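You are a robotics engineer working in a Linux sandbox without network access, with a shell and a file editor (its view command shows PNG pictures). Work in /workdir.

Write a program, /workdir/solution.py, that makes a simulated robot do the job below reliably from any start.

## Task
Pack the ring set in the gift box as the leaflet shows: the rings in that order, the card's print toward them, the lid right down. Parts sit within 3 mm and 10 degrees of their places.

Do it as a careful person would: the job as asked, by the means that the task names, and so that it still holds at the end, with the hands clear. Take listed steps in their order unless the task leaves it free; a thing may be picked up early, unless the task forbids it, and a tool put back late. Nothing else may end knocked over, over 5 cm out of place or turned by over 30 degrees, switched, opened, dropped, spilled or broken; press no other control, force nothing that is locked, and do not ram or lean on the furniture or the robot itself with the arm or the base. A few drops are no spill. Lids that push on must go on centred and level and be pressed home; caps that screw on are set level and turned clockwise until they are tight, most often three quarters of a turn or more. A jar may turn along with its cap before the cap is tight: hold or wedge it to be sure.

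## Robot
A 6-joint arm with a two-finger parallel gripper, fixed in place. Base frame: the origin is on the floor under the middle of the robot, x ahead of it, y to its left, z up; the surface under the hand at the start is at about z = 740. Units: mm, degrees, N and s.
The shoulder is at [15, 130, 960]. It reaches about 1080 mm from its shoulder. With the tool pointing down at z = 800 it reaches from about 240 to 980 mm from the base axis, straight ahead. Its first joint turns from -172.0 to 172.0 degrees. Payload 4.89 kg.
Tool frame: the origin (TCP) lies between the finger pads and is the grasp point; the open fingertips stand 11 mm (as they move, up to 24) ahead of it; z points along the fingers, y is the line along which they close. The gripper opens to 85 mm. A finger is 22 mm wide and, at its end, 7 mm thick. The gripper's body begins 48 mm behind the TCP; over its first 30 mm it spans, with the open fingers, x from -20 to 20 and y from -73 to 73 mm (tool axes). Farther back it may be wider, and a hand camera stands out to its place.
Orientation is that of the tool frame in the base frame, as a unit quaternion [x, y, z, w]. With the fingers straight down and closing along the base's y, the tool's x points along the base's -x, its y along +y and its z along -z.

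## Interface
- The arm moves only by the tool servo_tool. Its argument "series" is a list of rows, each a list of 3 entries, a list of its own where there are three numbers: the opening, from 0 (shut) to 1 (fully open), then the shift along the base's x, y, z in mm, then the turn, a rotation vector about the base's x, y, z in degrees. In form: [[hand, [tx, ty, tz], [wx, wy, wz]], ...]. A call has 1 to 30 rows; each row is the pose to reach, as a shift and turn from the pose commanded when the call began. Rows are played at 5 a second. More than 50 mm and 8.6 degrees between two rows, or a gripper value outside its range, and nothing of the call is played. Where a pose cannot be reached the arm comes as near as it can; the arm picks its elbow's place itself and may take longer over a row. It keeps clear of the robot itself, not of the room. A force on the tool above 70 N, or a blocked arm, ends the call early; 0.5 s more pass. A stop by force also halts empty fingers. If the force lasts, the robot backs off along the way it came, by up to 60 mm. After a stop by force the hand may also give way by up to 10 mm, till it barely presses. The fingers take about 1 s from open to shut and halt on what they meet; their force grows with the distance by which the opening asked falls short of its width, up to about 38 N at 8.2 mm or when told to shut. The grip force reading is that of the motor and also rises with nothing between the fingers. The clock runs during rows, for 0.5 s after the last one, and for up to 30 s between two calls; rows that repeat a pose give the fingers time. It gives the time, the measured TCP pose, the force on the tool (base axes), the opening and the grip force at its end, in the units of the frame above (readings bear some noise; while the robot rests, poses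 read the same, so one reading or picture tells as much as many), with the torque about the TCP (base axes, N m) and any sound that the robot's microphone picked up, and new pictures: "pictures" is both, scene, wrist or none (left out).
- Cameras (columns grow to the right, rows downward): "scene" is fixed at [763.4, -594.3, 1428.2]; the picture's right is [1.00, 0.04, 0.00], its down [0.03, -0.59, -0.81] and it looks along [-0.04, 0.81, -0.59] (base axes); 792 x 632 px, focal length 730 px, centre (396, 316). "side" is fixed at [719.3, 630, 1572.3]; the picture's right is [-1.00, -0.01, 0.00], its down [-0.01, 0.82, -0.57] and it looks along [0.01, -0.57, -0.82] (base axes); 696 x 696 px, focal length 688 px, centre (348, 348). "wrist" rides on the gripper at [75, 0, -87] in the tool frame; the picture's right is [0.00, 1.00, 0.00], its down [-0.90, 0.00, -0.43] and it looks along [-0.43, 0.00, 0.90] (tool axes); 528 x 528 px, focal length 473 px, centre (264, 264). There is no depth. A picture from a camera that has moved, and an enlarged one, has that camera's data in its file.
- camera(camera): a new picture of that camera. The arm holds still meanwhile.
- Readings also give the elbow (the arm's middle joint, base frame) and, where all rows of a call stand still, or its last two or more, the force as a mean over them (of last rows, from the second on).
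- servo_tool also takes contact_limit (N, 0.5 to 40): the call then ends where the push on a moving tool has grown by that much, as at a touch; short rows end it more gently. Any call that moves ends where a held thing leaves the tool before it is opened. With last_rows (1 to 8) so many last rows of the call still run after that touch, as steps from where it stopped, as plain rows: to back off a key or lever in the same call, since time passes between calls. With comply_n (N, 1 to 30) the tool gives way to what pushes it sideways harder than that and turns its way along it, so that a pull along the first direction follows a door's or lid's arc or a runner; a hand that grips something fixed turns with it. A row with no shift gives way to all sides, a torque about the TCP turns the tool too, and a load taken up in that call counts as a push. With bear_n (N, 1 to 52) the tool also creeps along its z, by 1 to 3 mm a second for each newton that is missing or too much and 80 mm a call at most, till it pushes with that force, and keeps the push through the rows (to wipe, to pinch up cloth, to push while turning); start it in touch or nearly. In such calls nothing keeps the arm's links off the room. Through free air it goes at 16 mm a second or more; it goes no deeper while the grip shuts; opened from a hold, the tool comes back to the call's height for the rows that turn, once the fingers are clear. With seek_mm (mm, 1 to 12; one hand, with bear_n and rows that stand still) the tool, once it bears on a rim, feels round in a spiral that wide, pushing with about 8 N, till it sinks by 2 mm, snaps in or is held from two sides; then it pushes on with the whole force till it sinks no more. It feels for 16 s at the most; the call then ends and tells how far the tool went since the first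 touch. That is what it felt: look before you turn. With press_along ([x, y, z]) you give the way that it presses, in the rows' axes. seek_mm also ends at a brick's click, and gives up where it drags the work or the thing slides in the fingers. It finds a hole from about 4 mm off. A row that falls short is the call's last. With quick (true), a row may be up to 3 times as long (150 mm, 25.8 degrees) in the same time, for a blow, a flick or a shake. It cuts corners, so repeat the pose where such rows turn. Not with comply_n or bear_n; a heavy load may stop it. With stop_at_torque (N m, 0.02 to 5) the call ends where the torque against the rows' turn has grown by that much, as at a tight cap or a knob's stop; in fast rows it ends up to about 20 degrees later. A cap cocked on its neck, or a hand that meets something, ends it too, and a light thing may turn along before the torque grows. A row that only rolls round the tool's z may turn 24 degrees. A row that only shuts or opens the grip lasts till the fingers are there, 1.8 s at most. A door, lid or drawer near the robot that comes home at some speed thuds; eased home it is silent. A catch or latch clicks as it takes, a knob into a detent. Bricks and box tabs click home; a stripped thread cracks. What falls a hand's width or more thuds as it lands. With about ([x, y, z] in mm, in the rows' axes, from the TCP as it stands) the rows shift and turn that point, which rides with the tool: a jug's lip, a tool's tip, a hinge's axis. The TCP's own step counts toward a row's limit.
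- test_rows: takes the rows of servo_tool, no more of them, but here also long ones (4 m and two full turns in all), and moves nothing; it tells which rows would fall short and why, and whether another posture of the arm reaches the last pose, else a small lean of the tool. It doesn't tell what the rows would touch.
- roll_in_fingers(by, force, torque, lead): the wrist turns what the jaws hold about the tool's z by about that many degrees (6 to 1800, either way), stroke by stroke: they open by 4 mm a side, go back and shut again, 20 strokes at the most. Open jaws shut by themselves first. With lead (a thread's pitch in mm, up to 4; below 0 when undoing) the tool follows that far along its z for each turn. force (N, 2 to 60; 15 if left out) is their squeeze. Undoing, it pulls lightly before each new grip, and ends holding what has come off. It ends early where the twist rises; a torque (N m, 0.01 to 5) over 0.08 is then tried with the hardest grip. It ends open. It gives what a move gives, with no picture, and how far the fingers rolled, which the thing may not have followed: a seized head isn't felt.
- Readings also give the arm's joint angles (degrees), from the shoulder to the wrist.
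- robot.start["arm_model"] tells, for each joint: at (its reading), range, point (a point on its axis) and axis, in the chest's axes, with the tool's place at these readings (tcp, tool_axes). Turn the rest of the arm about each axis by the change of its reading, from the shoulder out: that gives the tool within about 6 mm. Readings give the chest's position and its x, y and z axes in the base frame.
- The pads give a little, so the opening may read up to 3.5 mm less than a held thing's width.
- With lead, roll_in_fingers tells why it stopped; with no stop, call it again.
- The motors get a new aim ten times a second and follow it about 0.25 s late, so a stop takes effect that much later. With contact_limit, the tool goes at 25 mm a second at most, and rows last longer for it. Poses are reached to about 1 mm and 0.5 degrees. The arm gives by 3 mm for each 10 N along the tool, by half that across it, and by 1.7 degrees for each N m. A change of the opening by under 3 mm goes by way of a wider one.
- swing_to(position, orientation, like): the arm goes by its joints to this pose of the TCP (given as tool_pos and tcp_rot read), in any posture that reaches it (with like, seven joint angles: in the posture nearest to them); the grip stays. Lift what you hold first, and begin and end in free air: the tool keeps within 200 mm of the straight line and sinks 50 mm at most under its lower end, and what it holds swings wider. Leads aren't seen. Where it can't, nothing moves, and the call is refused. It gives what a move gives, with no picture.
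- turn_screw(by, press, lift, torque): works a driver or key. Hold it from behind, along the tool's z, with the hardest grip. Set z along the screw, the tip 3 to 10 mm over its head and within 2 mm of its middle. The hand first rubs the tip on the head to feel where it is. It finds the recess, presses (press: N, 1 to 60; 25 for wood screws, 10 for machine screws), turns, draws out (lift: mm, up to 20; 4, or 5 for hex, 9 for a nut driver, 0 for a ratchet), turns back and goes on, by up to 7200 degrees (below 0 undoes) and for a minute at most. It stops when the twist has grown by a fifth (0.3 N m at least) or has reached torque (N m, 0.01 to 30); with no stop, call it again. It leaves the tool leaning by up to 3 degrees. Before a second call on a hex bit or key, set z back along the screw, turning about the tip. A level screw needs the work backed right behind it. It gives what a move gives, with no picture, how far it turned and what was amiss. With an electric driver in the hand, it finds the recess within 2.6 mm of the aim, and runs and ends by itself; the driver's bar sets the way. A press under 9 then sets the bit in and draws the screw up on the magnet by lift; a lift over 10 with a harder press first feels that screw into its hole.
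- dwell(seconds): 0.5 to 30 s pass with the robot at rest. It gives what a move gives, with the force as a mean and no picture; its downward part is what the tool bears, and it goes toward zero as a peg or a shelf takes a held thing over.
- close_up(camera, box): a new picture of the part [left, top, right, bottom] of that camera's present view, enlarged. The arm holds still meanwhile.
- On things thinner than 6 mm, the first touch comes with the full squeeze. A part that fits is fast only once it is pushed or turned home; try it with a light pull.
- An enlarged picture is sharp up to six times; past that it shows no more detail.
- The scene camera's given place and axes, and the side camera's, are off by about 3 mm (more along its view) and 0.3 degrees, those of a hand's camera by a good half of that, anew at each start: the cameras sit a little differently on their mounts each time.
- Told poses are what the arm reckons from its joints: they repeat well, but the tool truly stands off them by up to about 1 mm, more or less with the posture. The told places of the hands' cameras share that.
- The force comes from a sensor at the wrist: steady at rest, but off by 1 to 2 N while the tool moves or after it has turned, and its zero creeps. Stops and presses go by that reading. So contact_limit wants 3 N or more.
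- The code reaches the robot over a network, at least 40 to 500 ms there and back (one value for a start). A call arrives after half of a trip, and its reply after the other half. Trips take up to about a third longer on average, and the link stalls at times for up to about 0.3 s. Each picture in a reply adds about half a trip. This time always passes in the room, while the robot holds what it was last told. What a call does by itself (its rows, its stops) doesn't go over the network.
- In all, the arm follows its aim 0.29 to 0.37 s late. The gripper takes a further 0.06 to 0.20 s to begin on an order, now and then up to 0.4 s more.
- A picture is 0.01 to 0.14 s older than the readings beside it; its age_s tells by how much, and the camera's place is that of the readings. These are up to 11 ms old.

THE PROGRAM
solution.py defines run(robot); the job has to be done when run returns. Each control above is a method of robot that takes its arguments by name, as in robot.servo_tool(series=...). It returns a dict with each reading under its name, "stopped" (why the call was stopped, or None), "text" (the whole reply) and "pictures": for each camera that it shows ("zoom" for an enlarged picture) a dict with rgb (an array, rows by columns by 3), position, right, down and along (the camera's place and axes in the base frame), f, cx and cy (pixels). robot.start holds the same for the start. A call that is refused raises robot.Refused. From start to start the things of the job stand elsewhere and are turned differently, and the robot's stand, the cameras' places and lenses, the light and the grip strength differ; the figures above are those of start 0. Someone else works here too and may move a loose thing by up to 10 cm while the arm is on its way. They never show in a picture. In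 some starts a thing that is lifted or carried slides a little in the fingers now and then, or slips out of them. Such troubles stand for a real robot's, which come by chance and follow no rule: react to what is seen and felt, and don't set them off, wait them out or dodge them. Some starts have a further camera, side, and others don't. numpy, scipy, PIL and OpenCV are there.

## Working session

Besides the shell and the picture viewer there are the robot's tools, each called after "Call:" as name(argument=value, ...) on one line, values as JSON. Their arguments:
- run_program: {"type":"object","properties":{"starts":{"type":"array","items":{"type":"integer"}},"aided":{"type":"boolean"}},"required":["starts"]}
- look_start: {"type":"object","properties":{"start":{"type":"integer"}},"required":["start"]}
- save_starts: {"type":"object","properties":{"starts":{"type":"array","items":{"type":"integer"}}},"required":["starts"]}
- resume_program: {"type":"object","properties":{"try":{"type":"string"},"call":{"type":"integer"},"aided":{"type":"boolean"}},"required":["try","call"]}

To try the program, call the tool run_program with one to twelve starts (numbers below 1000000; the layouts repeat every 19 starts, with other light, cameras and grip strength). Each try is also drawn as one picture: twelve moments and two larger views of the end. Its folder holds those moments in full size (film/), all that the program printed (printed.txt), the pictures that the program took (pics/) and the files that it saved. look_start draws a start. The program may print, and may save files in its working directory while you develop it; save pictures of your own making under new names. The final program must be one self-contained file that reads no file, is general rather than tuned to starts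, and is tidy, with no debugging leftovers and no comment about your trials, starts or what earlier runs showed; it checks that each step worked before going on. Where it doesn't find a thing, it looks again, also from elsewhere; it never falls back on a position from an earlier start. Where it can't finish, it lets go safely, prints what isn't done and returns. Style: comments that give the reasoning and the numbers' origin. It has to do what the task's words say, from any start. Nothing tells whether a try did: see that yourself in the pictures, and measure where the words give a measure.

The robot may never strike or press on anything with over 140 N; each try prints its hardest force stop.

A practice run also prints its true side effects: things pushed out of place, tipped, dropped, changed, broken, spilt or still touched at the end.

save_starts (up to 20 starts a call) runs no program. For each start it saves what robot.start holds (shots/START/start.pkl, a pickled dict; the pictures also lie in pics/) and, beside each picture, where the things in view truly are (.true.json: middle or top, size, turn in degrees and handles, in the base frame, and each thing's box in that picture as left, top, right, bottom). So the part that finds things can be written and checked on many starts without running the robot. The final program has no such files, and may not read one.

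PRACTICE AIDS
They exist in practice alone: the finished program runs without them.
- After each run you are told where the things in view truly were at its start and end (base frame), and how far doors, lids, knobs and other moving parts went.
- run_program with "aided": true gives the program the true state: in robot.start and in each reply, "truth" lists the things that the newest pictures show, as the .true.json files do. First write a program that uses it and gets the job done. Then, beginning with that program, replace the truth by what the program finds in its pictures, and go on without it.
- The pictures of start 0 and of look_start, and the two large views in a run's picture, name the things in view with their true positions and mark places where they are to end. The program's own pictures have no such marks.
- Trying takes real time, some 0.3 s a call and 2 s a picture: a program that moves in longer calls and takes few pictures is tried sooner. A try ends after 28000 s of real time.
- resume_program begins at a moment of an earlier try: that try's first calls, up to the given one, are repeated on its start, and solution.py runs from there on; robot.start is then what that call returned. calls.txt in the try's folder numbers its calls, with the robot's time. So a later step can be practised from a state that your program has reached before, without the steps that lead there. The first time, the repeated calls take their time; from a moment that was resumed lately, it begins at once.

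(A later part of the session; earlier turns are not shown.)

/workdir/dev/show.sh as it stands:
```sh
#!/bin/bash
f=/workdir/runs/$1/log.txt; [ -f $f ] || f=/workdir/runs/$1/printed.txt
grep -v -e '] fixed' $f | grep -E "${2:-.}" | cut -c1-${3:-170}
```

Call:
run_program(starts=[1110,1111,1112,1113,1114,1115,1116,1117], aided=true)

```text
start 1110: the program ran to its end; ended at 1487 s after 641 calls; force stops 0; side effects: none; picture: runs/046_start1110/film.png
truly, at the start (base frame, mm): ring pad middle [585.0, 210.0, 763.0], turned -125.0 degrees; green stone ring middle [474.0, -3.0, 744.0], turned 163.0 degrees; orange stone ring middle [420.0, 99.0, 744.0], turned -147.0 degrees; purple stone ring middle [600.0, 107.0, 766.0], turned 8.0 degrees; teal stone ring middle [472.0, 165.0, 766.0], turned 28.0 degrees; care card middle [750.0, -98.0, 771.0], turned -45.0 degrees; clear lid middle [832.0, -5.0, 770.0], turned -172.0 degrees; pink stone ring middle [556.0, 96.0, 772.0], turned -45.0 degrees; ring packing board middle [697.0, 47.0, 754.0], turned -45.0 degrees; blue gift box middle [725.0, 75.0, 760.0], turned -45.0 degrees
truly, at the end (base frame, mm): ring pad middle [729.0, 77.0, 767.0], turned -41.0 degrees; green stone ring middle [696.0, 97.0, 781.0], turned 139.0 degrees; orange stone ring middle [714.0, 80.0, 781.0], turned 139.0 degrees; purple stone ring middle [734.0, 64.0, 781.0], turned -42.0 degrees; teal stone ring middle [753.0, 47.0, 781.0], turned -42.0 degrees; care card middle [739.0, 89.0, 783.0], turned -41.0 degrees; clear lid middle [832.0, -5.0, 770.0], turned -172.0 degrees; blue gift box middle [728.0, 78.0, 760.0], turned -41.0 degrees; ring packing board middle [697.0, 47.0, 754.0], turned -45.0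 degrees; pink stone ring middle [556.0, 96.0, 772.0], turned -45.0 degrees; ring set leaflet middle [949.0, 256.0, 873.0], turned -45.0 degrees
Trace NUDGE pick pad 4 8.8
Trying again: the pad is no longer where it was.
Trace NUDGE after purple 2 7.2
Trace NUDGE pick card 3 4.0
Trying again: the card does not go in.
Trying again: the fingers can get no hold of the pad.
Trying again: the fingers can get no hold of the pad.
Trying again: the fingers can get no hold of the pad.
Trying again: the fingers can get no hold of the pad.
Trying again: the fingers can get no hold of the pad.
Trying again: the fingers can get no hold of the pad.
Trying again: the fingers can get no hold of the pad.
Trying again: the fingers can get no hold of the pad.
Trying again: the fingers can get no hold of the pad.
Trying again: the fingers can get no hold of the pad.
Trying again: the fingers can get no hold of the pad.
Trying again: the fingers can get no hold of the pad.
Trying again: the fingers can get no hold of the pad.
Trying again: the fingers can get no hold of the pad.
Giving up: the pad could not be put in its place. Not packed: lid.

start 1111: the program ran to its end; ended at 1431 s after 648 calls; force stops 0; side effects: none; picture: runs/046_start1111/film.png
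truly, at the start (base frame, mm): ring pad middle [654.0, 238.0, 762.0], turned -144.0 degrees; green stone ring middle [486.0, 30.0, 754.0], turned -140.0 degrees; orange stone ring middle [403.0, 162.0, 744.0], turned 49.0 degrees; purple stone ring middle [532.0, 78.0, 766.0], turned -134.0 degrees; teal stone ring middle [525.0, 201.0, 766.0], turned -60.0 degrees; care card middle [715.0, -63.0, 771.0], turned -45.0 degrees; clear lid middle [849.0, -41.0, 770.0], turned 75.0 degrees; pink stone ring middle [520.0, 132.0, 772.0], turned -45.0 degrees; blue gift box middle [690.0, 110.0, 760.0], turned -45.0 degrees; ring packing board middle [662.0, 82.0, 754.0], turned -45.0 degrees; ring set leaflet middle [897.0, 278.0, 873.0], turned -48.0 degrees
truly, at the end (base frame, mm): ring pad middle [692.0, 115.0, 767.0], turned -45.0 degrees; green stone ring middle [660.0, 137.0, 781.0], turned -45.0 degrees; orange stone ring middle [678.0, 119.0, 781.0], turned -46.0 degrees; purple stone ring middle [696.0, 101.0, 781.0], turned -45.0 degrees; teal stone ring middle [714.0, 83.0, 781.0], turned -46.0 degrees; care card middle [704.0, 126.0, 783.0], turned -45.0 degrees; clear lid middle [849.0, -41.0, 770.0], turned 75.0 degrees; blue gift box middle [691.0, 116.0, 760.0], turned -45.0 degrees; ring packing board middle [662.0, 82.0, 754.0], turned -45.0 degrees; pink stone ring middle [520.0, 132.0, 772.0], turned -45.0 degrees; ring set leaflet middle [897.0, 278.0, 873.0], turned -48.0 degrees
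Trace NUDGE pick card 1 4.7
Trace NUDGE after card 2 4.5
Trying again: the pad is no longer where it was.
Trying again: the fingers can get no hold of the pad.
Trying again: the fingers can get no hold of the pad.
Trying again: the fingers can get no hold of the pad.
Trying again: the fingers can get no hold of the pad.
Trying again: the fingers can get no hold of the pad.
Trying again: the fingers can get no hold of the pad.
Trying again: the fingers can get no hold of the pad.
Trying again: the fingers can get no hold of the pad.
Trying again: the fingers can get no hold of the pad.
Trying again: the fingers can get no hold of the pad.
Trying again: the fingers can get no hold of the pad.
Trying again: the fingers can get no hold of the pad.
Trying again: the fingers can get no hold of the pad.
Trying again: the fingers can get no hold of the pad.
Giving up: the pad could not be put in its place. Not packed: lid.

start 1112: the program ran to its end; ended at 984 s after 525 calls; force stops 0; side effects: none; picture: runs/046_start1112/film.png
truly, at the start (base frame, mm): ring pad middle [708.0, 228.0, 763.0], turned -52.0 degrees; green stone ring middle [660.0, 22.0, 766.0], turned -77.0 degrees; orange stone ring middle [673.0, 107.0, 766.0], turned 68.0 degrees; purple stone ring middle [756.0, -12.0, 766.0], turned 77.0 degrees; teal stone ring middle [641.0, 144.0, 766.0], turned 117.0 degrees; care card middle [856.0, -134.0, 771.0], turned -45.0 degrees; clear lid middle [1037.0, -71.0, 768.0], turned 157.0 degrees; pink stone ring middle [662.0, 61.0, 772.0], turned -45.0 degrees
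truly, at the end (base frame, mm): ring pad middle [831.0, 35.0, 767.0], turned -45.0 degrees; green stone ring middle [799.0, 57.0, 781.0], turned -46.0 degrees; orange stone ring middle [817.0, 39.0, 781.0], turned 135.0 degrees; purple stone ring middle [834.0, 21.0, 781.0], turned 134.0 degrees; teal stone ring middle [852.0, 3.0, 781.0], turned 135.0 degrees; care card middle [843.0, 46.0, 783.0], turned -45.0 degrees; clear lid middle [830.0, 35.0, 786.0], turned 135.0 degrees; blue gift box middle [831.0, 34.0, 760.0], turned -45.0 degrees; ring packing board middle [803.0, 11.0, 754.0], turned -45.0 degrees; pink stone ring middle [662.0, 61.0, 772.0], turned -45.0 degrees; ring set leaflet middle [1049.0, 192.0, 873.0], turned -42.0 degrees
Trace NUDGE pick orange 0 4.2
Trying again: the orange ring does not go in.
Trace NUDGE after purple 2 5.0
Trying again: the card is not in the fingers.
The lid is in its place.

start 1113: the program ran to its end; ended at 1393 s after 687 calls; force stops 0; side effects: none; picture: runs/046_start1113/film.png
truly, at the start (base frame, mm): ring pad middle [650.0, 269.0, 763.0], turned 77.0 degrees; green stone ring middle [556.0, 53.0, 754.0], turned -9.0 degrees; orange stone ring middle [547.0, 238.0, 744.0], turned -63.0 degrees; purple stone ring middle [618.0, 58.0, 766.0], turned 175.0 degrees; teal stone ring middle [569.0, 108.0, 766.0], turned 148.0 degrees; care card middle [821.0, -98.0, 771.0], turned -45.0 degrees; clear lid middle [918.0, 10.0, 770.0], turned 140.0 degrees
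truly, at the end (base frame, mm): ring pad middle [799.0, 81.0, 767.0], turned -45.0 degrees; green stone ring middle [767.0, 103.0, 781.0], turned -45.0 degrees; orange stone ring middle [786.0, 85.0, 781.0], turned -45.0 degrees; purple stone ring middle [804.0, 67.0, 781.0], turned 135.0 degrees; teal stone ring middle [821.0, 49.0, 781.0], turned 135.0 degrees; care card middle [810.0, 93.0, 783.0], turned -45.0 degrees; clear lid middle [799.0, 81.0, 786.0], turned 135.0 degrees; blue gift box middle [799.0, 81.0, 760.0], turned -45.0 degrees; ring packing board middle [768.0, 47.0, 754.0], turned -45.0 degrees; pink stone ring middle [626.0, 96.0, 772.0], turned -45.0 degrees; ring set leaflet middle [980.0, 287.0, 873.0], turned -46.0 degrees
Trying again: the orange ring is no longer where it was.
Trace NUDGE after purple 0 3.0
Trying again: stopped in row 11: the held thing left the tool.
Trace NUDGE pick lid 2 5.9
Trying again: the pad is no longer where it was.
Trace NUDGE after card 1 5.3
The lid is in its place.

start 1114: the program ran to its end; ended at 1099 s after 588 calls; force stops 0; side effects: none; picture: runs/046_start1114/film.png
truly, at the start (base frame, mm): ring pad middle [586.0, 265.0, 763.0], turned 78.0 degrees; green stone ring middle [641.0, 130.0, 766.0], turned -12.0 degrees; orange stone ring middle [437.0, 170.0, 754.0], turned 164.0 degrees; purple stone ring middle [510.0, -23.0, 744.0], turned -77.0 degrees; teal stone ring middle [510.0, 49.0, 744.0], turned -174.0 degrees; care card middle [750.0, -98.0, 771.0], turned -45.0 degrees; clear lid middle [903.0, 12.0, 767.0], turned -11.0 degrees; pink stone ring middle [556.0, 96.0, 772.0], turned -45.0 degrees
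truly, at the end (base frame, mm): ring pad middle [721.0, 66.0, 767.0], turned -40.0 degrees; green stone ring middle [688.0, 86.0, 781.0], turned -40.0 degrees; orange stone ring middle [707.0, 69.0, 781.0], turned 140.0 degrees; purple stone ring middle [726.0, 53.0, 781.0], turned -40.0 degrees; teal stone ring middle [745.0, 37.0, 781.0], turned 140.0 degrees; care card middle [731.0, 79.0, 783.0], turned -40.0 degrees; clear lid middle [720.0, 67.0, 786.0], turned -40.0 degrees; blue gift box middle [721.0, 66.0, 760.0], turned -40.0 degrees; ring packing board middle [697.0, 47.0, 754.0], turned -45.0 degrees; pink stone ring middle [556.0, 96.0, 772.0], turned -45.0 degrees; ring set leaflet middle [901.0, 284.0, 873.0], turned -46.0 degrees
Trace NUDGE pick orange 5 8.7
Trying again: the pad is no longer where it was.
Trace NUDGE after purple 3 5.6
Trace NUDGE after card 2 7.2
The lid is in its place.

start 1115: the program ran to its end; ended at 958 s after 507 calls; force stops 0; side effects: none; picture: runs/046_start1115/film.png
truly, at the start (base frame, mm): ring pad middle [672.0, 303.0, 761.0], turned 83.0 degrees; green stone ring middle [654.0, 49.0, 766.0], turned -172.0 degrees; orange stone ring middle [537.0, 141.0, 766.0], turned -172.0 degrees; purple stone ring middle [541.0, 42.0, 754.0], turned 58.0 degrees; teal stone ring middle [571.0, 209.0, 766.0], turned -169.0 degrees; care card middle [786.0, -63.0, 771.0], turned -45.0 degrees; clear lid middle [904.0, -5.0, 770.0], turned -50.0 degrees; pink stone ring middle [591.0, 132.0, 772.0], turned -45.0 degrees
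truly, at the end (base frame, mm): ring pad middle [749.0, 104.0, 767.0], turned -45.0 degrees; green stone ring middle [718.0, 126.0, 781.0], turned 134.0 degrees; orange stone ring middle [735.0, 108.0, 781.0], turned 134.0 degrees; purple stone ring middle [753.0, 90.0, 781.0], turned 135.0 degrees; teal stone ring middle [771.0, 72.0, 781.0], turned 135.0 degrees; care card middle [760.0, 115.0, 783.0], turned -45.0 degrees; clear lid middle [749.0, 104.0, 786.0], turned -45.0 degrees; blue gift box middle [750.0, 104.0, 760.0], turned -45.0 degrees; ring packing board middle [733.0, 82.0, 754.0], turned -45.0 degrees; pink stone ring middle [591.0, 132.0, 772.0], turned -45.0 degrees; ring set leaflet middle [954.0, 294.0, 873.0], turned -45.0 degrees
Trace NUDGE pick orange 3 6.4
Trying again: the pad is no longer where it was.
Trace NUDGE after purple 1 4.2
Trace NUDGE pick card 3 5.8
The lid is in its place.

start 1116: the program ran to its end; ended at 1597 s after 806 calls; force stops 0; side effects: none; picture: runs/046_start1116/film.png
truly, at the start (base frame, mm): ring pad middle [665.0, 208.0, 763.0], turned -171.0 degrees; green stone ring middle [610.0, -70.0, 754.0], turned 81.0 degrees; orange stone ring middle [532.0, 38.0, 744.0], turned 121.0 degrees; purple stone ring middle [657.0, -161.0, 744.0], turned 150.0 degrees; teal stone ring middle [673.0, 102.0, 766.0], turned -172.0 degrees; care card middle [821.0, -169.0, 771.0], turned -45.0 degrees; clear lid middle [983.0, -159.0, 769.0], turned -152.0 degrees; pink stone ring middle [626.0, 25.0, 772.0], turned -45.0 degrees; ring packing board middle [768.0, -24.0, 754.0], turned -45.0 degrees
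truly, at the end (base frame, mm): ring pad middle [806.0, 3.0, 767.0], turned -45.0 degrees; green stone ring middle [774.0, 25.0, 781.0], turned 135.0 degrees; orange stone ring middle [792.0, 6.0, 781.0], turned 135.0 degrees; purple stone ring middle [810.0, -11.0, 781.0], turned 136.0 degrees; teal stone ring middle [827.0, -29.0, 781.0], turned 135.0 degrees; care card middle [823.0, -169.0, 771.0], turned -45.0 degrees; clear lid middle [987.0, -159.0, 769.0], turned -151.0 degrees; ring packing board middle [769.0, -24.0, 754.0], turned -45.0 degrees; blue gift box middle [806.0, 3.0, 760.0], turned -45.0 degrees; pink stone ring middle [628.0, 25.0, 772.0], turned -45.0 degrees; ring set leaflet middle [983.0, 168.0, 873.0], turned -42.0 degrees
Trying again: stopped in row 20: the held thing left the tool.
Trace NUDGE pick orange 0 6.4
Trace NUDGE after card 2 5.4
Giving up: the card could not be put in its place. Not packed: card, lid.

start 1117: the program ran to its end; ended at 1068 s after 574 calls; force stops 0; side effects: none; picture: runs/046_start1117/film.png
truly, at the start (base frame, mm): ring pad middle [626.0, 249.0, 763.0], turned 153.0 degrees; green stone ring middle [596.0, 87.0, 766.0], turned -87.0 degrees; orange stone ring middle [449.0, 204.0, 754.0], turned 179.0 degrees; purple stone ring middle [553.0, -18.0, 744.0], turned -180.0 degrees; teal stone ring middle [486.0, 128.0, 766.0], turned -9.0 degrees; care card middle [750.0, -98.0, 771.0], turned -45.0 degrees; clear lid middle [807.0, -29.0, 770.0], turned 80.0 degrees
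truly, at the end (base frame, mm): ring pad middle [730.0, 80.0, 767.0], turned -36.0 degrees; green stone ring middle [694.0, 97.0, 781.0], turned -36.0 degrees; orange stone ring middle [716.0, 82.0, 781.0], turned 144.0 degrees; purple stone ring middle [736.0, 67.0, 781.0], turned 142.0 degrees; teal stone ring middle [756.0, 52.0, 781.0], turned -36.0 degrees; care card middle [739.0, 93.0, 783.0], turned -36.0 degrees; clear lid middle [730.0, 79.0, 786.0], turned 144.0 degrees; blue gift box middle [730.0, 80.0, 760.0], turned -36.0 degrees; ring packing board middle [697.0, 47.0, 754.0], turned -45.0 degrees; pink stone ring middle [556.0, 96.0, 772.0], turned -45.0 degrees; ring set leaflet middle [890.0, 221.0, 873.0], turned -43.0 degrees
Trace NUDGE pick pad 4 5.9
Trying again: the box is no longer where it was.
Trace NUDGE pick orange 5 7.1
Trying again: the pad is no longer where it was.
Trace NUDGE pick card 4 8.5
Trying again: the pad is no longer where it was.
The lid is in its place.
```

```bash
cd /workdir/dev; for s in 1110 1111; do echo == $s; ./show.sh 046_start$s "(expect|measure|tumbled|home|stock) (pad|box)|Try|Trace|in its" 175 | sed 's/ d \[.*//' | awk '/teal ring is in/{p=1} p' | head -32; done
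```

```text
== 1110
The teal ring is in its place.
Trace NUDGE pick card 3 4.0
Trying again: the card does not go in.
[464 1054s] expect box #79 0.53/2 at [728.1  79.  760.3] yaw 138.6 tilt 0.3 TRUE [728.0, 78.0, 760.0] -41.0 0
[464 1054s] measure box #80 0.72/2 at [726.9  77.2 764.8] yaw 138.5 tilt 0.0 TRUE [728.0, 78.0, 760.0] -41.0 0
[468 1063s] expect pad #81 0.74/2 at [727.6  78.  766. ] yaw -41.4 tilt 0.4 TRUE [729.0, 78.0, 767.0] -41.0 0
The card is in its place.
[507 1156s] expect pad #87 0.64/2 at [724.5  74.3 766. ] yaw -41.6 tilt 0.7 TRUE [729.0, 77.0, 767.0] -41.0 0
[507 1156s] home pad [   0.01   -3.76   -5.81 -179.28    0.14   -0.61] w 85.1 0.0 F [4.3, 0.4, 0.4]
Trying again: the fingers can get no hold of the pad.
[517 1180s] expect pad #88 0.71/2 at [724.5  74.3 766.4] yaw -41.6 tilt 179.2 TRUE [729.0, 77.0, 767.0] -41.0 0
[517 1180s] home pad [   0.18   -3.78   -5.4  -179.23    0.07    0.2 ] w 85.1 0.0 F [4.7, 0.2, 0.6]
Trying again: the fingers can get no hold of the pad.
[527 1205s] expect pad #89 0.69/2 at [724.5  74.2 766.3] yaw -41.7 tilt 179.4 TRUE [729.0, 77.0, 767.0] -41.0 0
[527 1205s] home pad [   0.15   -3.8    -5.6  -179.36    0.32   -0.16] w 85.1 0.0 F [3.8, 1.2, 0.7]
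Trying again: the fingers can get no hold of the pad.
[537 1230s] expect pad #90 0.64/2 at [724.4  74.1 766.3] yaw -41.8 tilt 179.3 TRUE [729.0, 77.0, 767.0] -41.0 0
[537 1230s] home pad [   0.13   -3.98   -5.48 -179.37    0.42    0.35] w 85.1 0.1 F [4.0, 0.1, 0.4]
Trying again: the fingers can get no hold of the pad.
[547 1254s] expect pad #91 0.64/2 at [724.3  74.3 766.4] yaw -41.8 tilt 179.3 TRUE [729.0, 77.0, 767.0] -41.0 0
[547 1254s] home pad [  -0.04   -3.85   -5.38 -179.29    0.53   -0.03] w 85.1 0.0 F [3.4, -0.6, 0.6]
Trying again: the fingers can get no hold of the pad.
[557 1279s] expect pad #92 0.73/2 at [724.3  74.3 766.4] yaw -41.5 tilt 179.3 TRUE [729.0, 77.0, 767.0] -41.0 0
[557 1279s] home pad [   0.06   -3.86   -5.45 -179.32   -0.08    0.54] w 85.1 0.1 F [3.5, 0.1, 0.1]
Trying again: the fingers can get no hold of the pad.
[567 1304s] expect pad #93 0.65/2 at [724.3  74.2 766.5] yaw -41.8 tilt 179.5 TRUE [729.0, 77.0, 767.0] -41.0 0
[567 1304s] home pad [   0.05   -3.95   -5.35 -179.56    0.46   -0.05] w 85.1 0.1 F [4.0, -0.4, 0.4]
Trying again: the fingers can get no hold of the pad.
[577 1328s] expect pad #94 0.70/2 at [724.3  74.3 766.3] yaw -41.7 tilt 179.4 TRUE [729.0, 77.0, 767.0] -41.0 0
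[577 1328s] home pad [   0.03   -3.85   -5.64 -179.28    0.26   -0.2 ] w 85.1 0.1 F [3.6, -0.1, 0.8]
Trying again: the fingers can get no hold of the pad.
[587 1353s] expect pad #95 0.68/2 at [724.3  74.4 766.2] yaw -41.8 tilt 179.3 TRUE [729.0, 77.0, 767.0] -41.0 0
== 1111
The teal ring is in its place.
Trace NUDGE pick card 1 4.7
Trace NUDGE after card 2 4.5
[361 753s] expect box #51 0.34/2 at [692.3 113.6 760.2] yaw -45.1 tilt 1.6 TRUE [690.0, 116.0, 760.0] -45.0 0
[361 753s] measure box #52 0.61/2 at [689.5 116.8 763.5] yaw 135.2 tilt 0.0 TRUE [690.0, 116.0, 760.0] -45.0 0
[363 759s] expect box #53 0.28/3 at [692.4 113.5 760.5] yaw -45.1 tilt 1.6 TRUE [690.0, 116.0, 760.0] -45.0 0
[363 759s] measure box #54 0.56/3 at [689.1 117.  762.8] yaw 135.3 tilt 0.0 TRUE [690.0, 116.0, 760.0] -45.0 0
[365 765s] expect box #55 0.42/4 at [692.2 114.  761. ] yaw -45.0 tilt 1.9 TRUE [690.0, 116.0, 760.0] -45.0 0
[365 765s] measure box #56 0.62/4 at [689.4 116.6 760.5] yaw 135.0 tilt 0.0 TRUE [690.0, 116.0, 760.0] -45.0 0
[369 774s] expect pad #57 0.56/2 at [686.7 113.3 767.1] yaw -44.8 tilt 0.1 TRUE [690.0, 116.0, 767.0] -45.0 0
[369 774s] measure pad #58 0.50/2 at [685.7 118.9 781. ] yaw 135.2 tilt 100.5 TRUE [690.0, 116.0, 767.0] -45.0 0
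[369 774s] tumbled pad #59 0.66/2 at [687.7 118.5 774.6] yaw 135.1 tilt 23.0 TRUE [690.0, 116.0, 767.0] -45.0 0
[371 782s] expect pad #60 0.55/3 at [686.5 113.1 766.7] yaw -44.9 tilt 1.0 TRUE [690.0, 116.0, 767.0] -45.0 0
[371 782s] measure pad #61 0.64/3 at [686.4 113.  766.8] yaw 135.2 tilt 0.7 TRUE [690.0, 116.0, 767.0] -45.0 0
[371 782s] tumbled pad #62 0.60/3 at [689.3 115.8 767. ] yaw -44.9 tilt 179.8 TRUE [690.0, 116.0, 767.0] -45.0 0
[373 793s] expect pad #63 0.46/4 at [686.6 113.1 766.7] yaw -44.9 tilt 0.9 TRUE [690.0, 116.0, 767.0] -45.0 0
[373 793s] measure pad #64 0.56/4 at [689.3 115.8 766.9] yaw 135.2 tilt 0.2 TRUE [690.0, 116.0, 767.0] -45.0 0
[373 793s] tumbled pad #65 0.56/4 at [689.3 115.8 766.9] yaw 135.2 tilt 179.8 TRUE [690.0, 116.0, 767.0] -45.0 0
Trying again: the pad is no longer where it was.
[415 889s] stock pad w 84.8 0.1 F [0.9, -1.2, -0.8]
[419 898s] expect pad #71 0.47/2 at [692.2 113.2 766.8] yaw -44.7 tilt 1.4 TRUE [690.0, 116.0, 767.0] -45.0 0
[419 898s] measure pad #72 0.62/2 at [688.4 115.  768.2] yaw 135.0 tilt 2.1 TRUE [690.0, 116.0, 767.0] -45.0 0
[419 898s] tumbled pad #73 0.63/2 at [688.3 115.1 768.2] yaw 135.1 tilt 178.0 TRUE [690.0, 116.0, 767.0] -45.0 0
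[422 910s] expect pad #74 0.50/3 at [692.2 113.  767.1] yaw -44.7 tilt 2.0 TRUE [690.0, 116.0, 767.0] -45.0 0
[422 910s] measure pad #75 0.55/3 at [688.3 115.1 768.1] yaw 135.1 tilt 2.4 TRUE [690.0, 116.0, 767.0] -45.0 0
[422 910s] tumbled pad #76 0.80/3 at [689.5 115.8 766.9] yaw 135.3 tilt 178.8 TRUE [690.0, 116.0, 767.0] -45.0 0
[426 924s] expect box #77 0.95/2 at [689.5 116.5 760.4] yaw 135.1 tilt 0.4 TRUE [690.0, 116.0, 760.0] -45.0 0
[430 932s] expect pad #78 0.84/2 at [689.3 115.8 767.1] yaw -44.7 tilt 0.3 TRUE [690.0, 116.0, 767.0] -45.0 0
[466 1004s] expect box #84 0.92/2 at [690.7 115.6 760. ] yaw 134.7 tilt 0.2 TRUE [691.0, 116.0, 760.0] -45.0 0
[470 1012s] expect pad #85 0.49/2 at [694.4 118.8 766.9] yaw -45.1 tilt 1.2 TRUE [692.0, 115.0, 767.0] -45.0 0
[470 1012s] measure pad #86 0.56/2 at [701.1 130.3 776.8] yaw 134.7 tilt 92.5 TRUE [692.0, 115.0, 767.0] -45.0 0
[470 1012s] tumbled pad #87 0.67/2 at [691.2 115.5 773. ] yaw 134.7 tilt 22.7 TRUE [692.0, 115.0, 767.0] -45.0 0
```

```bash
cd /workdir/dev; ./show.sh 046_start1116 "(expect|measure|tumbled|home|stock|plan|lowered|sought) |Try|Trace|in its" 175 | sed 's/ d \[.*//' | awk '/teal ring is in/{p=1} p' | head -50
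```

```text
The teal ring is in its place.
[373 698s] stock card w 85.3 0.1 F [-3.6, -4.7, -0.3]
[378 708s] expect card #59 0.87/2 at [ 821.5 -169.   771.6] yaw -45.0 tilt 1.1 TRUE [821.0, -169.0, 771.0] -45.0 0
[382 717s] expect card #60 0.86/2 at [ 821.3 -168.8  771.7] yaw -45.2 tilt 1.8 TRUE [821.0, -169.0, 771.0] -45.0 0
[382 717s] home card [ 132.64 -121.86  -11.01   -1.81    0.16   -0.51] w 85.3 0.0 F [0.7, 2.1, 3.0]
[382 717s] plan card 10 w 1.1 spare 7 cost 0 slants 2 0 goal [812.62  11.1  782.7 ]
[401 744s] lowered card [ 0.46  0.89 11.56 -0.21 -0.19  0.04] w 0.8 13.9 F [-0.2, -0.6, 1.0]
[402 748s] sought card [ 0.56 -0.01  0.36 -0.23  0.07  0.04] w 0.8 13.9 F [0.0, 0.3, 1.8]
Trace NUDGE after card 2 5.4
[417 776s] expect card #64 0.88/2 at [817.2  13.3 782.9] yaw -45.0 tilt 0.7 TRUE [817.0, 13.0, 783.0] -45.0 0
[421 783s] expect box #65 0.87/2 at [805.1   3.1 760. ] yaw -45.1 tilt 0.2 TRUE [805.0, 3.0, 760.0] -45.0 0
[425 790s] expect pad #66 0.54/2 at [805.1   2.9 766.8] yaw -45.3 tilt 0.6 TRUE [805.0, 3.0, 767.0] -45.0 0
[425 790s] measure pad #67 0.77/2 at [808.5   6.2 766.7] yaw 134.6 tilt 3.2 TRUE [805.0, 3.0, 767.0] -45.0 0
[429 800s] expect card #68 0.97/2 at [817.3  13.5 782.7] yaw -45.0 tilt 0.1 TRUE [817.0, 13.0, 783.0] -45.0 0
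[429 800s] home card [  -1.03  -28.12   22.12    0.02    0.22 -179.72] w 85.3 0.0 F [1.5, 2.6, 2.2]
[429 800s] plan card 140
[429 800s] plan card 2 w 1.1 spare 7 cost 0 slants 0 0 goal [ 821.47 -168.78  770.91]
[448 831s] lowered card [-0.67 -0.05  9.34  0.33 -0.15 -0.  ] w 0.8 13.7 F [-0.1, -0.8, 0.4]
[449 836s] sought card [ 0.53 -0.85 -0.86  0.48 -0.09 -0.15] w 0.8 14.2 F [-0.4, 1.0, 0.8]
[457 850s] expect card #72 0.91/2 at [ 821.9 -169.   771.2] yaw -45.2 tilt 1.3 TRUE [821.0, -169.0, 771.0] -45.0 0
[457 850s] home card [-134.04   97.04   10.66    0.45    1.97 -179.89] w 85.3 0.0 F [0.9, 3.3, 1.7]
[457 850s] plan card 140
[457 850s] plan card 1 w 1.1 spare 9 cost 0 slants 1 0 goal [ 821.47 -168.78  770.91]
[457 850s] plan card 72 w 60.0 spare 7 cost 24 slants 44 45 goal [ 821.47 -168.78  764.46]
[457 850s] plan card 77 w 60.0 spare 7 cost 28 slants 45 45 goal [ 821.47 -168.78  770.91]
[470 883s] lowered card [ 0.48  0.06  0.88 -0.03  0.02  0.1 ] w 60.1 14.4 F [0.0, 0.5, 1.1]
[478 896s] expect card #75 0.96/2 at [ 822.  -168.6  765.9] yaw 44.9 tilt 90.0 TRUE [821.0, -169.0, 765.0] 45.0 90
[478 896s] home card [-133.8    96.66    5.3   -69.36   69.21  -69.09] w 85.3 0.1 F [1.4, 4.6, -0.5]
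[478 896s] plan card 140
[478 896s] plan card 77 w 60.0 spare 7 cost 28 slants 45 45 goal [ 821.47 -168.78  770.91]
[496 936s] lowered card [-0.56 -0.1   9.31  0.11  0.05 -0.26] w 60.1 14.0 F [1.2, 0.3, 1.3]
[497 953s] sought card [ 2.44 -4.2   8.41  0.13 -0.25  2.26] w 60.1 13.9 F [0.7, 3.3, 3.7]
[512 965s] lowered card [-0.15  0.16  8.93  0.3  -0.28 -0.14] w 60.1 14.2 F [0.1, 0.8, 0.3]
[513 985s] sought card [ 4.45  2.46 -2.67  0.01 -0.34  1.06] w 60.1 14.8 F [-4.9, -1.7, 4.4]
[522 1002s] expect card #83 0.86/2 at [ 823.2 -168.6  771. ] yaw -44.9 tilt 0.2 TRUE [823.0, -169.0, 771.0] -45.0 0
[522 1002s] home card [-134.66   95.78   10.41    0.29    0.04 -179.64] w 85.3 0.1 F [1.0, 6.5, 2.8]
[522 1002s] plan card 140
[522 1002s] plan card 1 w 1.1 spare 9 cost 0 slants 0 0 goal [ 821.47 -168.78  770.91]
[522 1002s] plan card 73 w 60.0 spare 7 cost 28 slants 45 45 goal [ 821.47 -168.78  764.46]
[522 1002s] plan card 76 w 60.0 spare 7 cost 28 slants 45 45 goal [ 821.47 -168.78  770.91]
[536 1037s] lowered card [ 0.21 -0.44  0.73 -0.16  0.1   0.16] w 60.1 13.6 F [-0.1, 0.2, 1.1]
[544 1051s] expect card #86 0.97/2 at [ 821.9 -169.1  765.5] yaw 45.3 tilt 90.5 TRUE [821.0, -169.0, 765.0] 45.0 90
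[544 1051s] home card [-134.09   97.07    4.9   -69.83   69.28  -68.46] w 85.3 0.0 F [-4.1, -5.6, -5.5]
[544 1051s] plan card 140
[544 1051s] plan card 74 w 60.0 spare 7 cost 28 slants 46 45 goal [ 821.47 -168.78  770.91]
[564 1089s] lowered card [-0.57 -0.45  9.91  0.12 -0.04 -0.12] w 60.1 14.7 F [-0.4, -0.9, -0.1]
[565 1101s] sought card [-0.67 -3.75  4.21  0.39 -0.72  0.91] w 60.1 13.9 F [-0.5, -0.1, 1.3]
[575 1120s] expect card #90 0.94/2 at [ 822.6 -168.5  771. ] yaw -44.9 tilt 1.2 TRUE [822.0, -169.0, 771.0] -45.0 2
[575 1120s] home card [-134.16   96.12   10.42    0.05   -1.85 -179.62] w 85.3 0.1 F [2.5, 6.7, 2.2]
[575 1120s] plan card 140
```

```bash
cd /workdir/runs; ls -d */ | wc -l; grep -l "stock box" */log.txt */printed.txt 2>/dev/null; grep -h "no longer where" 0[0-3]*/printed.txt 04[0-5]*/printed.txt | sort | uniq -c; grep -l "box is no longer" */printed.txt; grep -h "sought card" 028*/log.txt 043*/log.txt 044*/log.txt | cut -c1-100
```

```text
154
027_start64/log.txt
046_start1110/log.txt
046_start1113/log.txt
046_start1117/log.txt
     14 Trying again: the box is no longer where it was.
      8 Trying again: the card is no longer where it was.
      2 Trying again: the green ring is no longer where it was.
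      3 Trying again: the orange ring is no longer where it was.
     14 Trying again: the pad is no longer where it was.
      1 Trying again: the teal ring is no longer where it was.
045_start144/printed.txt
046_start1117/printed.txt
[474 939s] sought card [-0.31 -1.03 -0.28 -0.09  0.25 -0.21] w 0.8 28.4 F [-0.2, -0.5, 1.1]
[352 672s] sought card [ 1.12  0.04  0.2  -0.1   0.06  0.31] w 0.8 25.2 F [0.0, 0.1, 0.6]
[348 724s] sought card [ 0.74 -0.07  0.09 -0.23 -0.03  0.12] w 0.8 30.1 F [0.0, 0.0, 1.4]
[329 587s] sought card [-0.75  0.46  0.47 -0.06  0.25 -0.01] w 0.7 13.9 F [-0.3, 0.0, 1.3]
[355 690s] sought card [-0.68 -2.55  0.33  0.12 -0.48  0.05] w 0.7 14.7 F [-0.6, 0.1, 0.5]
[303 569s] sought card [-0.21  0.42 -0.38 -0.03  0.05 -0.28] w 0.8 36.5 F [0.0, -0.3, 1.2]
[326 733s] sought card [-0.28 -1.14  0.31 -0.44 -0.05  0.35] w 59.9 18.7 F [-0.7, 0.6, 1.8]
[398 865s] sought card [ 0.49  0.92  0.26 -0.16 -0.08  0.21] w 0.7 28.4 F [0.2, 0.0, 0.8]
```

```bash
cd /workdir/dev; sed -n 275,330p src/50_world.py; sed -n 650,720p src/60_job.py
```

```text
                doubt = .03 if any(within(T, other, 2, 181) for other in earlier) else .1
                yield rate(T) - doubt, T if T[2, 2] > 0 else T @ spin(X, 180)
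                earlier.append(T)

    def measure(self, name, near, expected=None, span=None):
        """Look at a place from two sides or more. Tells whether the part is there."""
        views, earlier, blocks, span = [], [], self.obstacles(name, "lid"), span or SPANS[name]
        small = span <= SPANS["card"]
        probes = near + corners((14, 14, 14)) * small

        def dislike(camera):
            sight = camera[:3, 2]
            alike = max((sight @ view.camera[:3, 2] for view in views), default=0)
            cost = 1200 * max(0, alike - .8) + 60 * hidden(probes, camera[:3, 3], blocks).mean()
            if name == "card" and expected is not None:  # see its two faces in turn
                cost += 200 * ((-1) ** len(views) * sight @ expected[:3, 1] < .25)
            return cost

        for count in range(1, 5):
            self.look_at(near, 200 if small else 225, 35 if name == "card" else 28, dislike)
            views.append(self.arm.view("wrist", near, span))
            views[-1].blocks += blocks
            if count == 1:
                continue
            best = 0
            for rating, T in self.readings(name, views, near, expected, earlier):
                if rating > SURE[name] - .05 * (count - 2):
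                    self.things[name] = (by_its_print(views, self.grey, T) if name == "card" else
                                         by_its_slots(views, T) if name == "pad" else
                                         level(T) if name == "box" else T)
                    return True
                best = max(best, rating)
            if best < .35 and count > 1 + (span > SPANS[name]):
                break
        return False

    def confirm(self, *names):
        """Measure things anew where they are noted; a survey does not show a shift of a few mm."""
        for name in dict.fromkeys(names):
            self.measure(name, self.things[name][:3, 3], self.things[name])

    def locate(self, name, hint=None):
        """Measure a part where it was, at the hint, where it fell, or where a survey shows it."""
        was = self.things.get(name, self.card_in_holder if name == "card" else None)
        for _, T in distinct([(0, T) for T in (was, hint) if T is not None], 2, 2, 5):
            if self.measure(name, T[:3, 3] + 4 * Z, T):
                return
        self.things.pop(name, None)
        if name in self.ways and name not in STONE_COLOURS:
            start, end = self.ways[name]
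            for x, y, _ in np.linspace(end, start, int(np.linalg.norm(end - start) / 100 + 1.6)):
                if self.measure(name, np.array([x, y, BOARD_Z + 20]), span=240):
                    return
        for round_ in range(4):
            if round_ or not self.overview:
                self.survey(round_, enlarged=name in STONE_COLOURS)
        cleared = self.bench.supposing({key: T for key, T in things.items() if key not in loose})
        return bool(loose and planner(cleared)) and any(map(self.move_aside, loose))

    def take_stock(self):
        """Look over the table, and measure each thing that is not where it was last seen."""
        bench = self.bench
        bench.survey()
        names = [name for name in ("pad", "box", *STONE_COLOURS, "card", "lid")
                 if not (bench.still_there(name) if name in bench.things else name in self.unseen)]
        for name in names:
            DEBUG("stock", name)
            try:
                bench.locate(name, self.hint(name))
            except Stuck:  # it is looked for again when it is needed
                self.unseen.add(name)
        for name in {"box", "pad"} - set(bench.things):
            raise Stuck(f"the {name} is not to be seen")

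    def hint(self, name):
        """Where a part is if it has dropped into its place, or has been moved with the box."""
        things = self.bench.things
        if name == "box":
            return things["pad"] @ inv(PAD_IN_BOX) if self.packed and "pad" in things else None
        known = ("box" if name == "pad" else "pad") in things
        return self.homes(name)[0] if known and name in self.bench.ways else None

    def pack(self, name, stale=True):
        """Work on a part until it is seen to be in its place; if stale, take stock first."""
        bench, misfit = self.bench, False
        for _ in range(14):
            try:
                if self.held:
                    self.empty_hand()
                if stale:
                    self.take_stock()
                if misfit:
                    bench.confirm("box", "pad")
                stale = misfit = False
                bench.locate(name, self.hint(name))
                if self.is_home(name) and (name != "lid" or self.press_lid_home()):
                    return
                self.advance(name)
            except Trouble as trouble:
                print(f"Trying again: {trouble}.")
                stale, misfit = True, misfit or isinstance(trouble, Misfit)
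            bench.overview = []
        raise Stuck(f"the {title(name)} could not be put in its place")

    @property
    def steps(self):
        return ["pad", *(self.order or ["rings"]), "card", "lid"]

    def run(self):
        self.order = self.bench.get_bearings()
        print("The leaflet's order:", ", ".join(self.order))
        for name in self.steps:
            if name == "lid":  # what it will cover has to be right first
                for earlier in self.packed:
                    self.pack(earlier, stale=earlier == "pad")
            self.pack(name)
            self.packed.append(name)
            print(f"The {title(name)} is in its place.")


def run(robot):
    packer = Packer(robot)
    try:
        packer.run()
    except (Stuck, Trouble, robot.Refused) as trouble:
        missing = [title(name) for name in packer.steps if name not in packer.packed]
        print(f"Giving up: {trouble}. Not packed: {', '.join(missing)}.")
```

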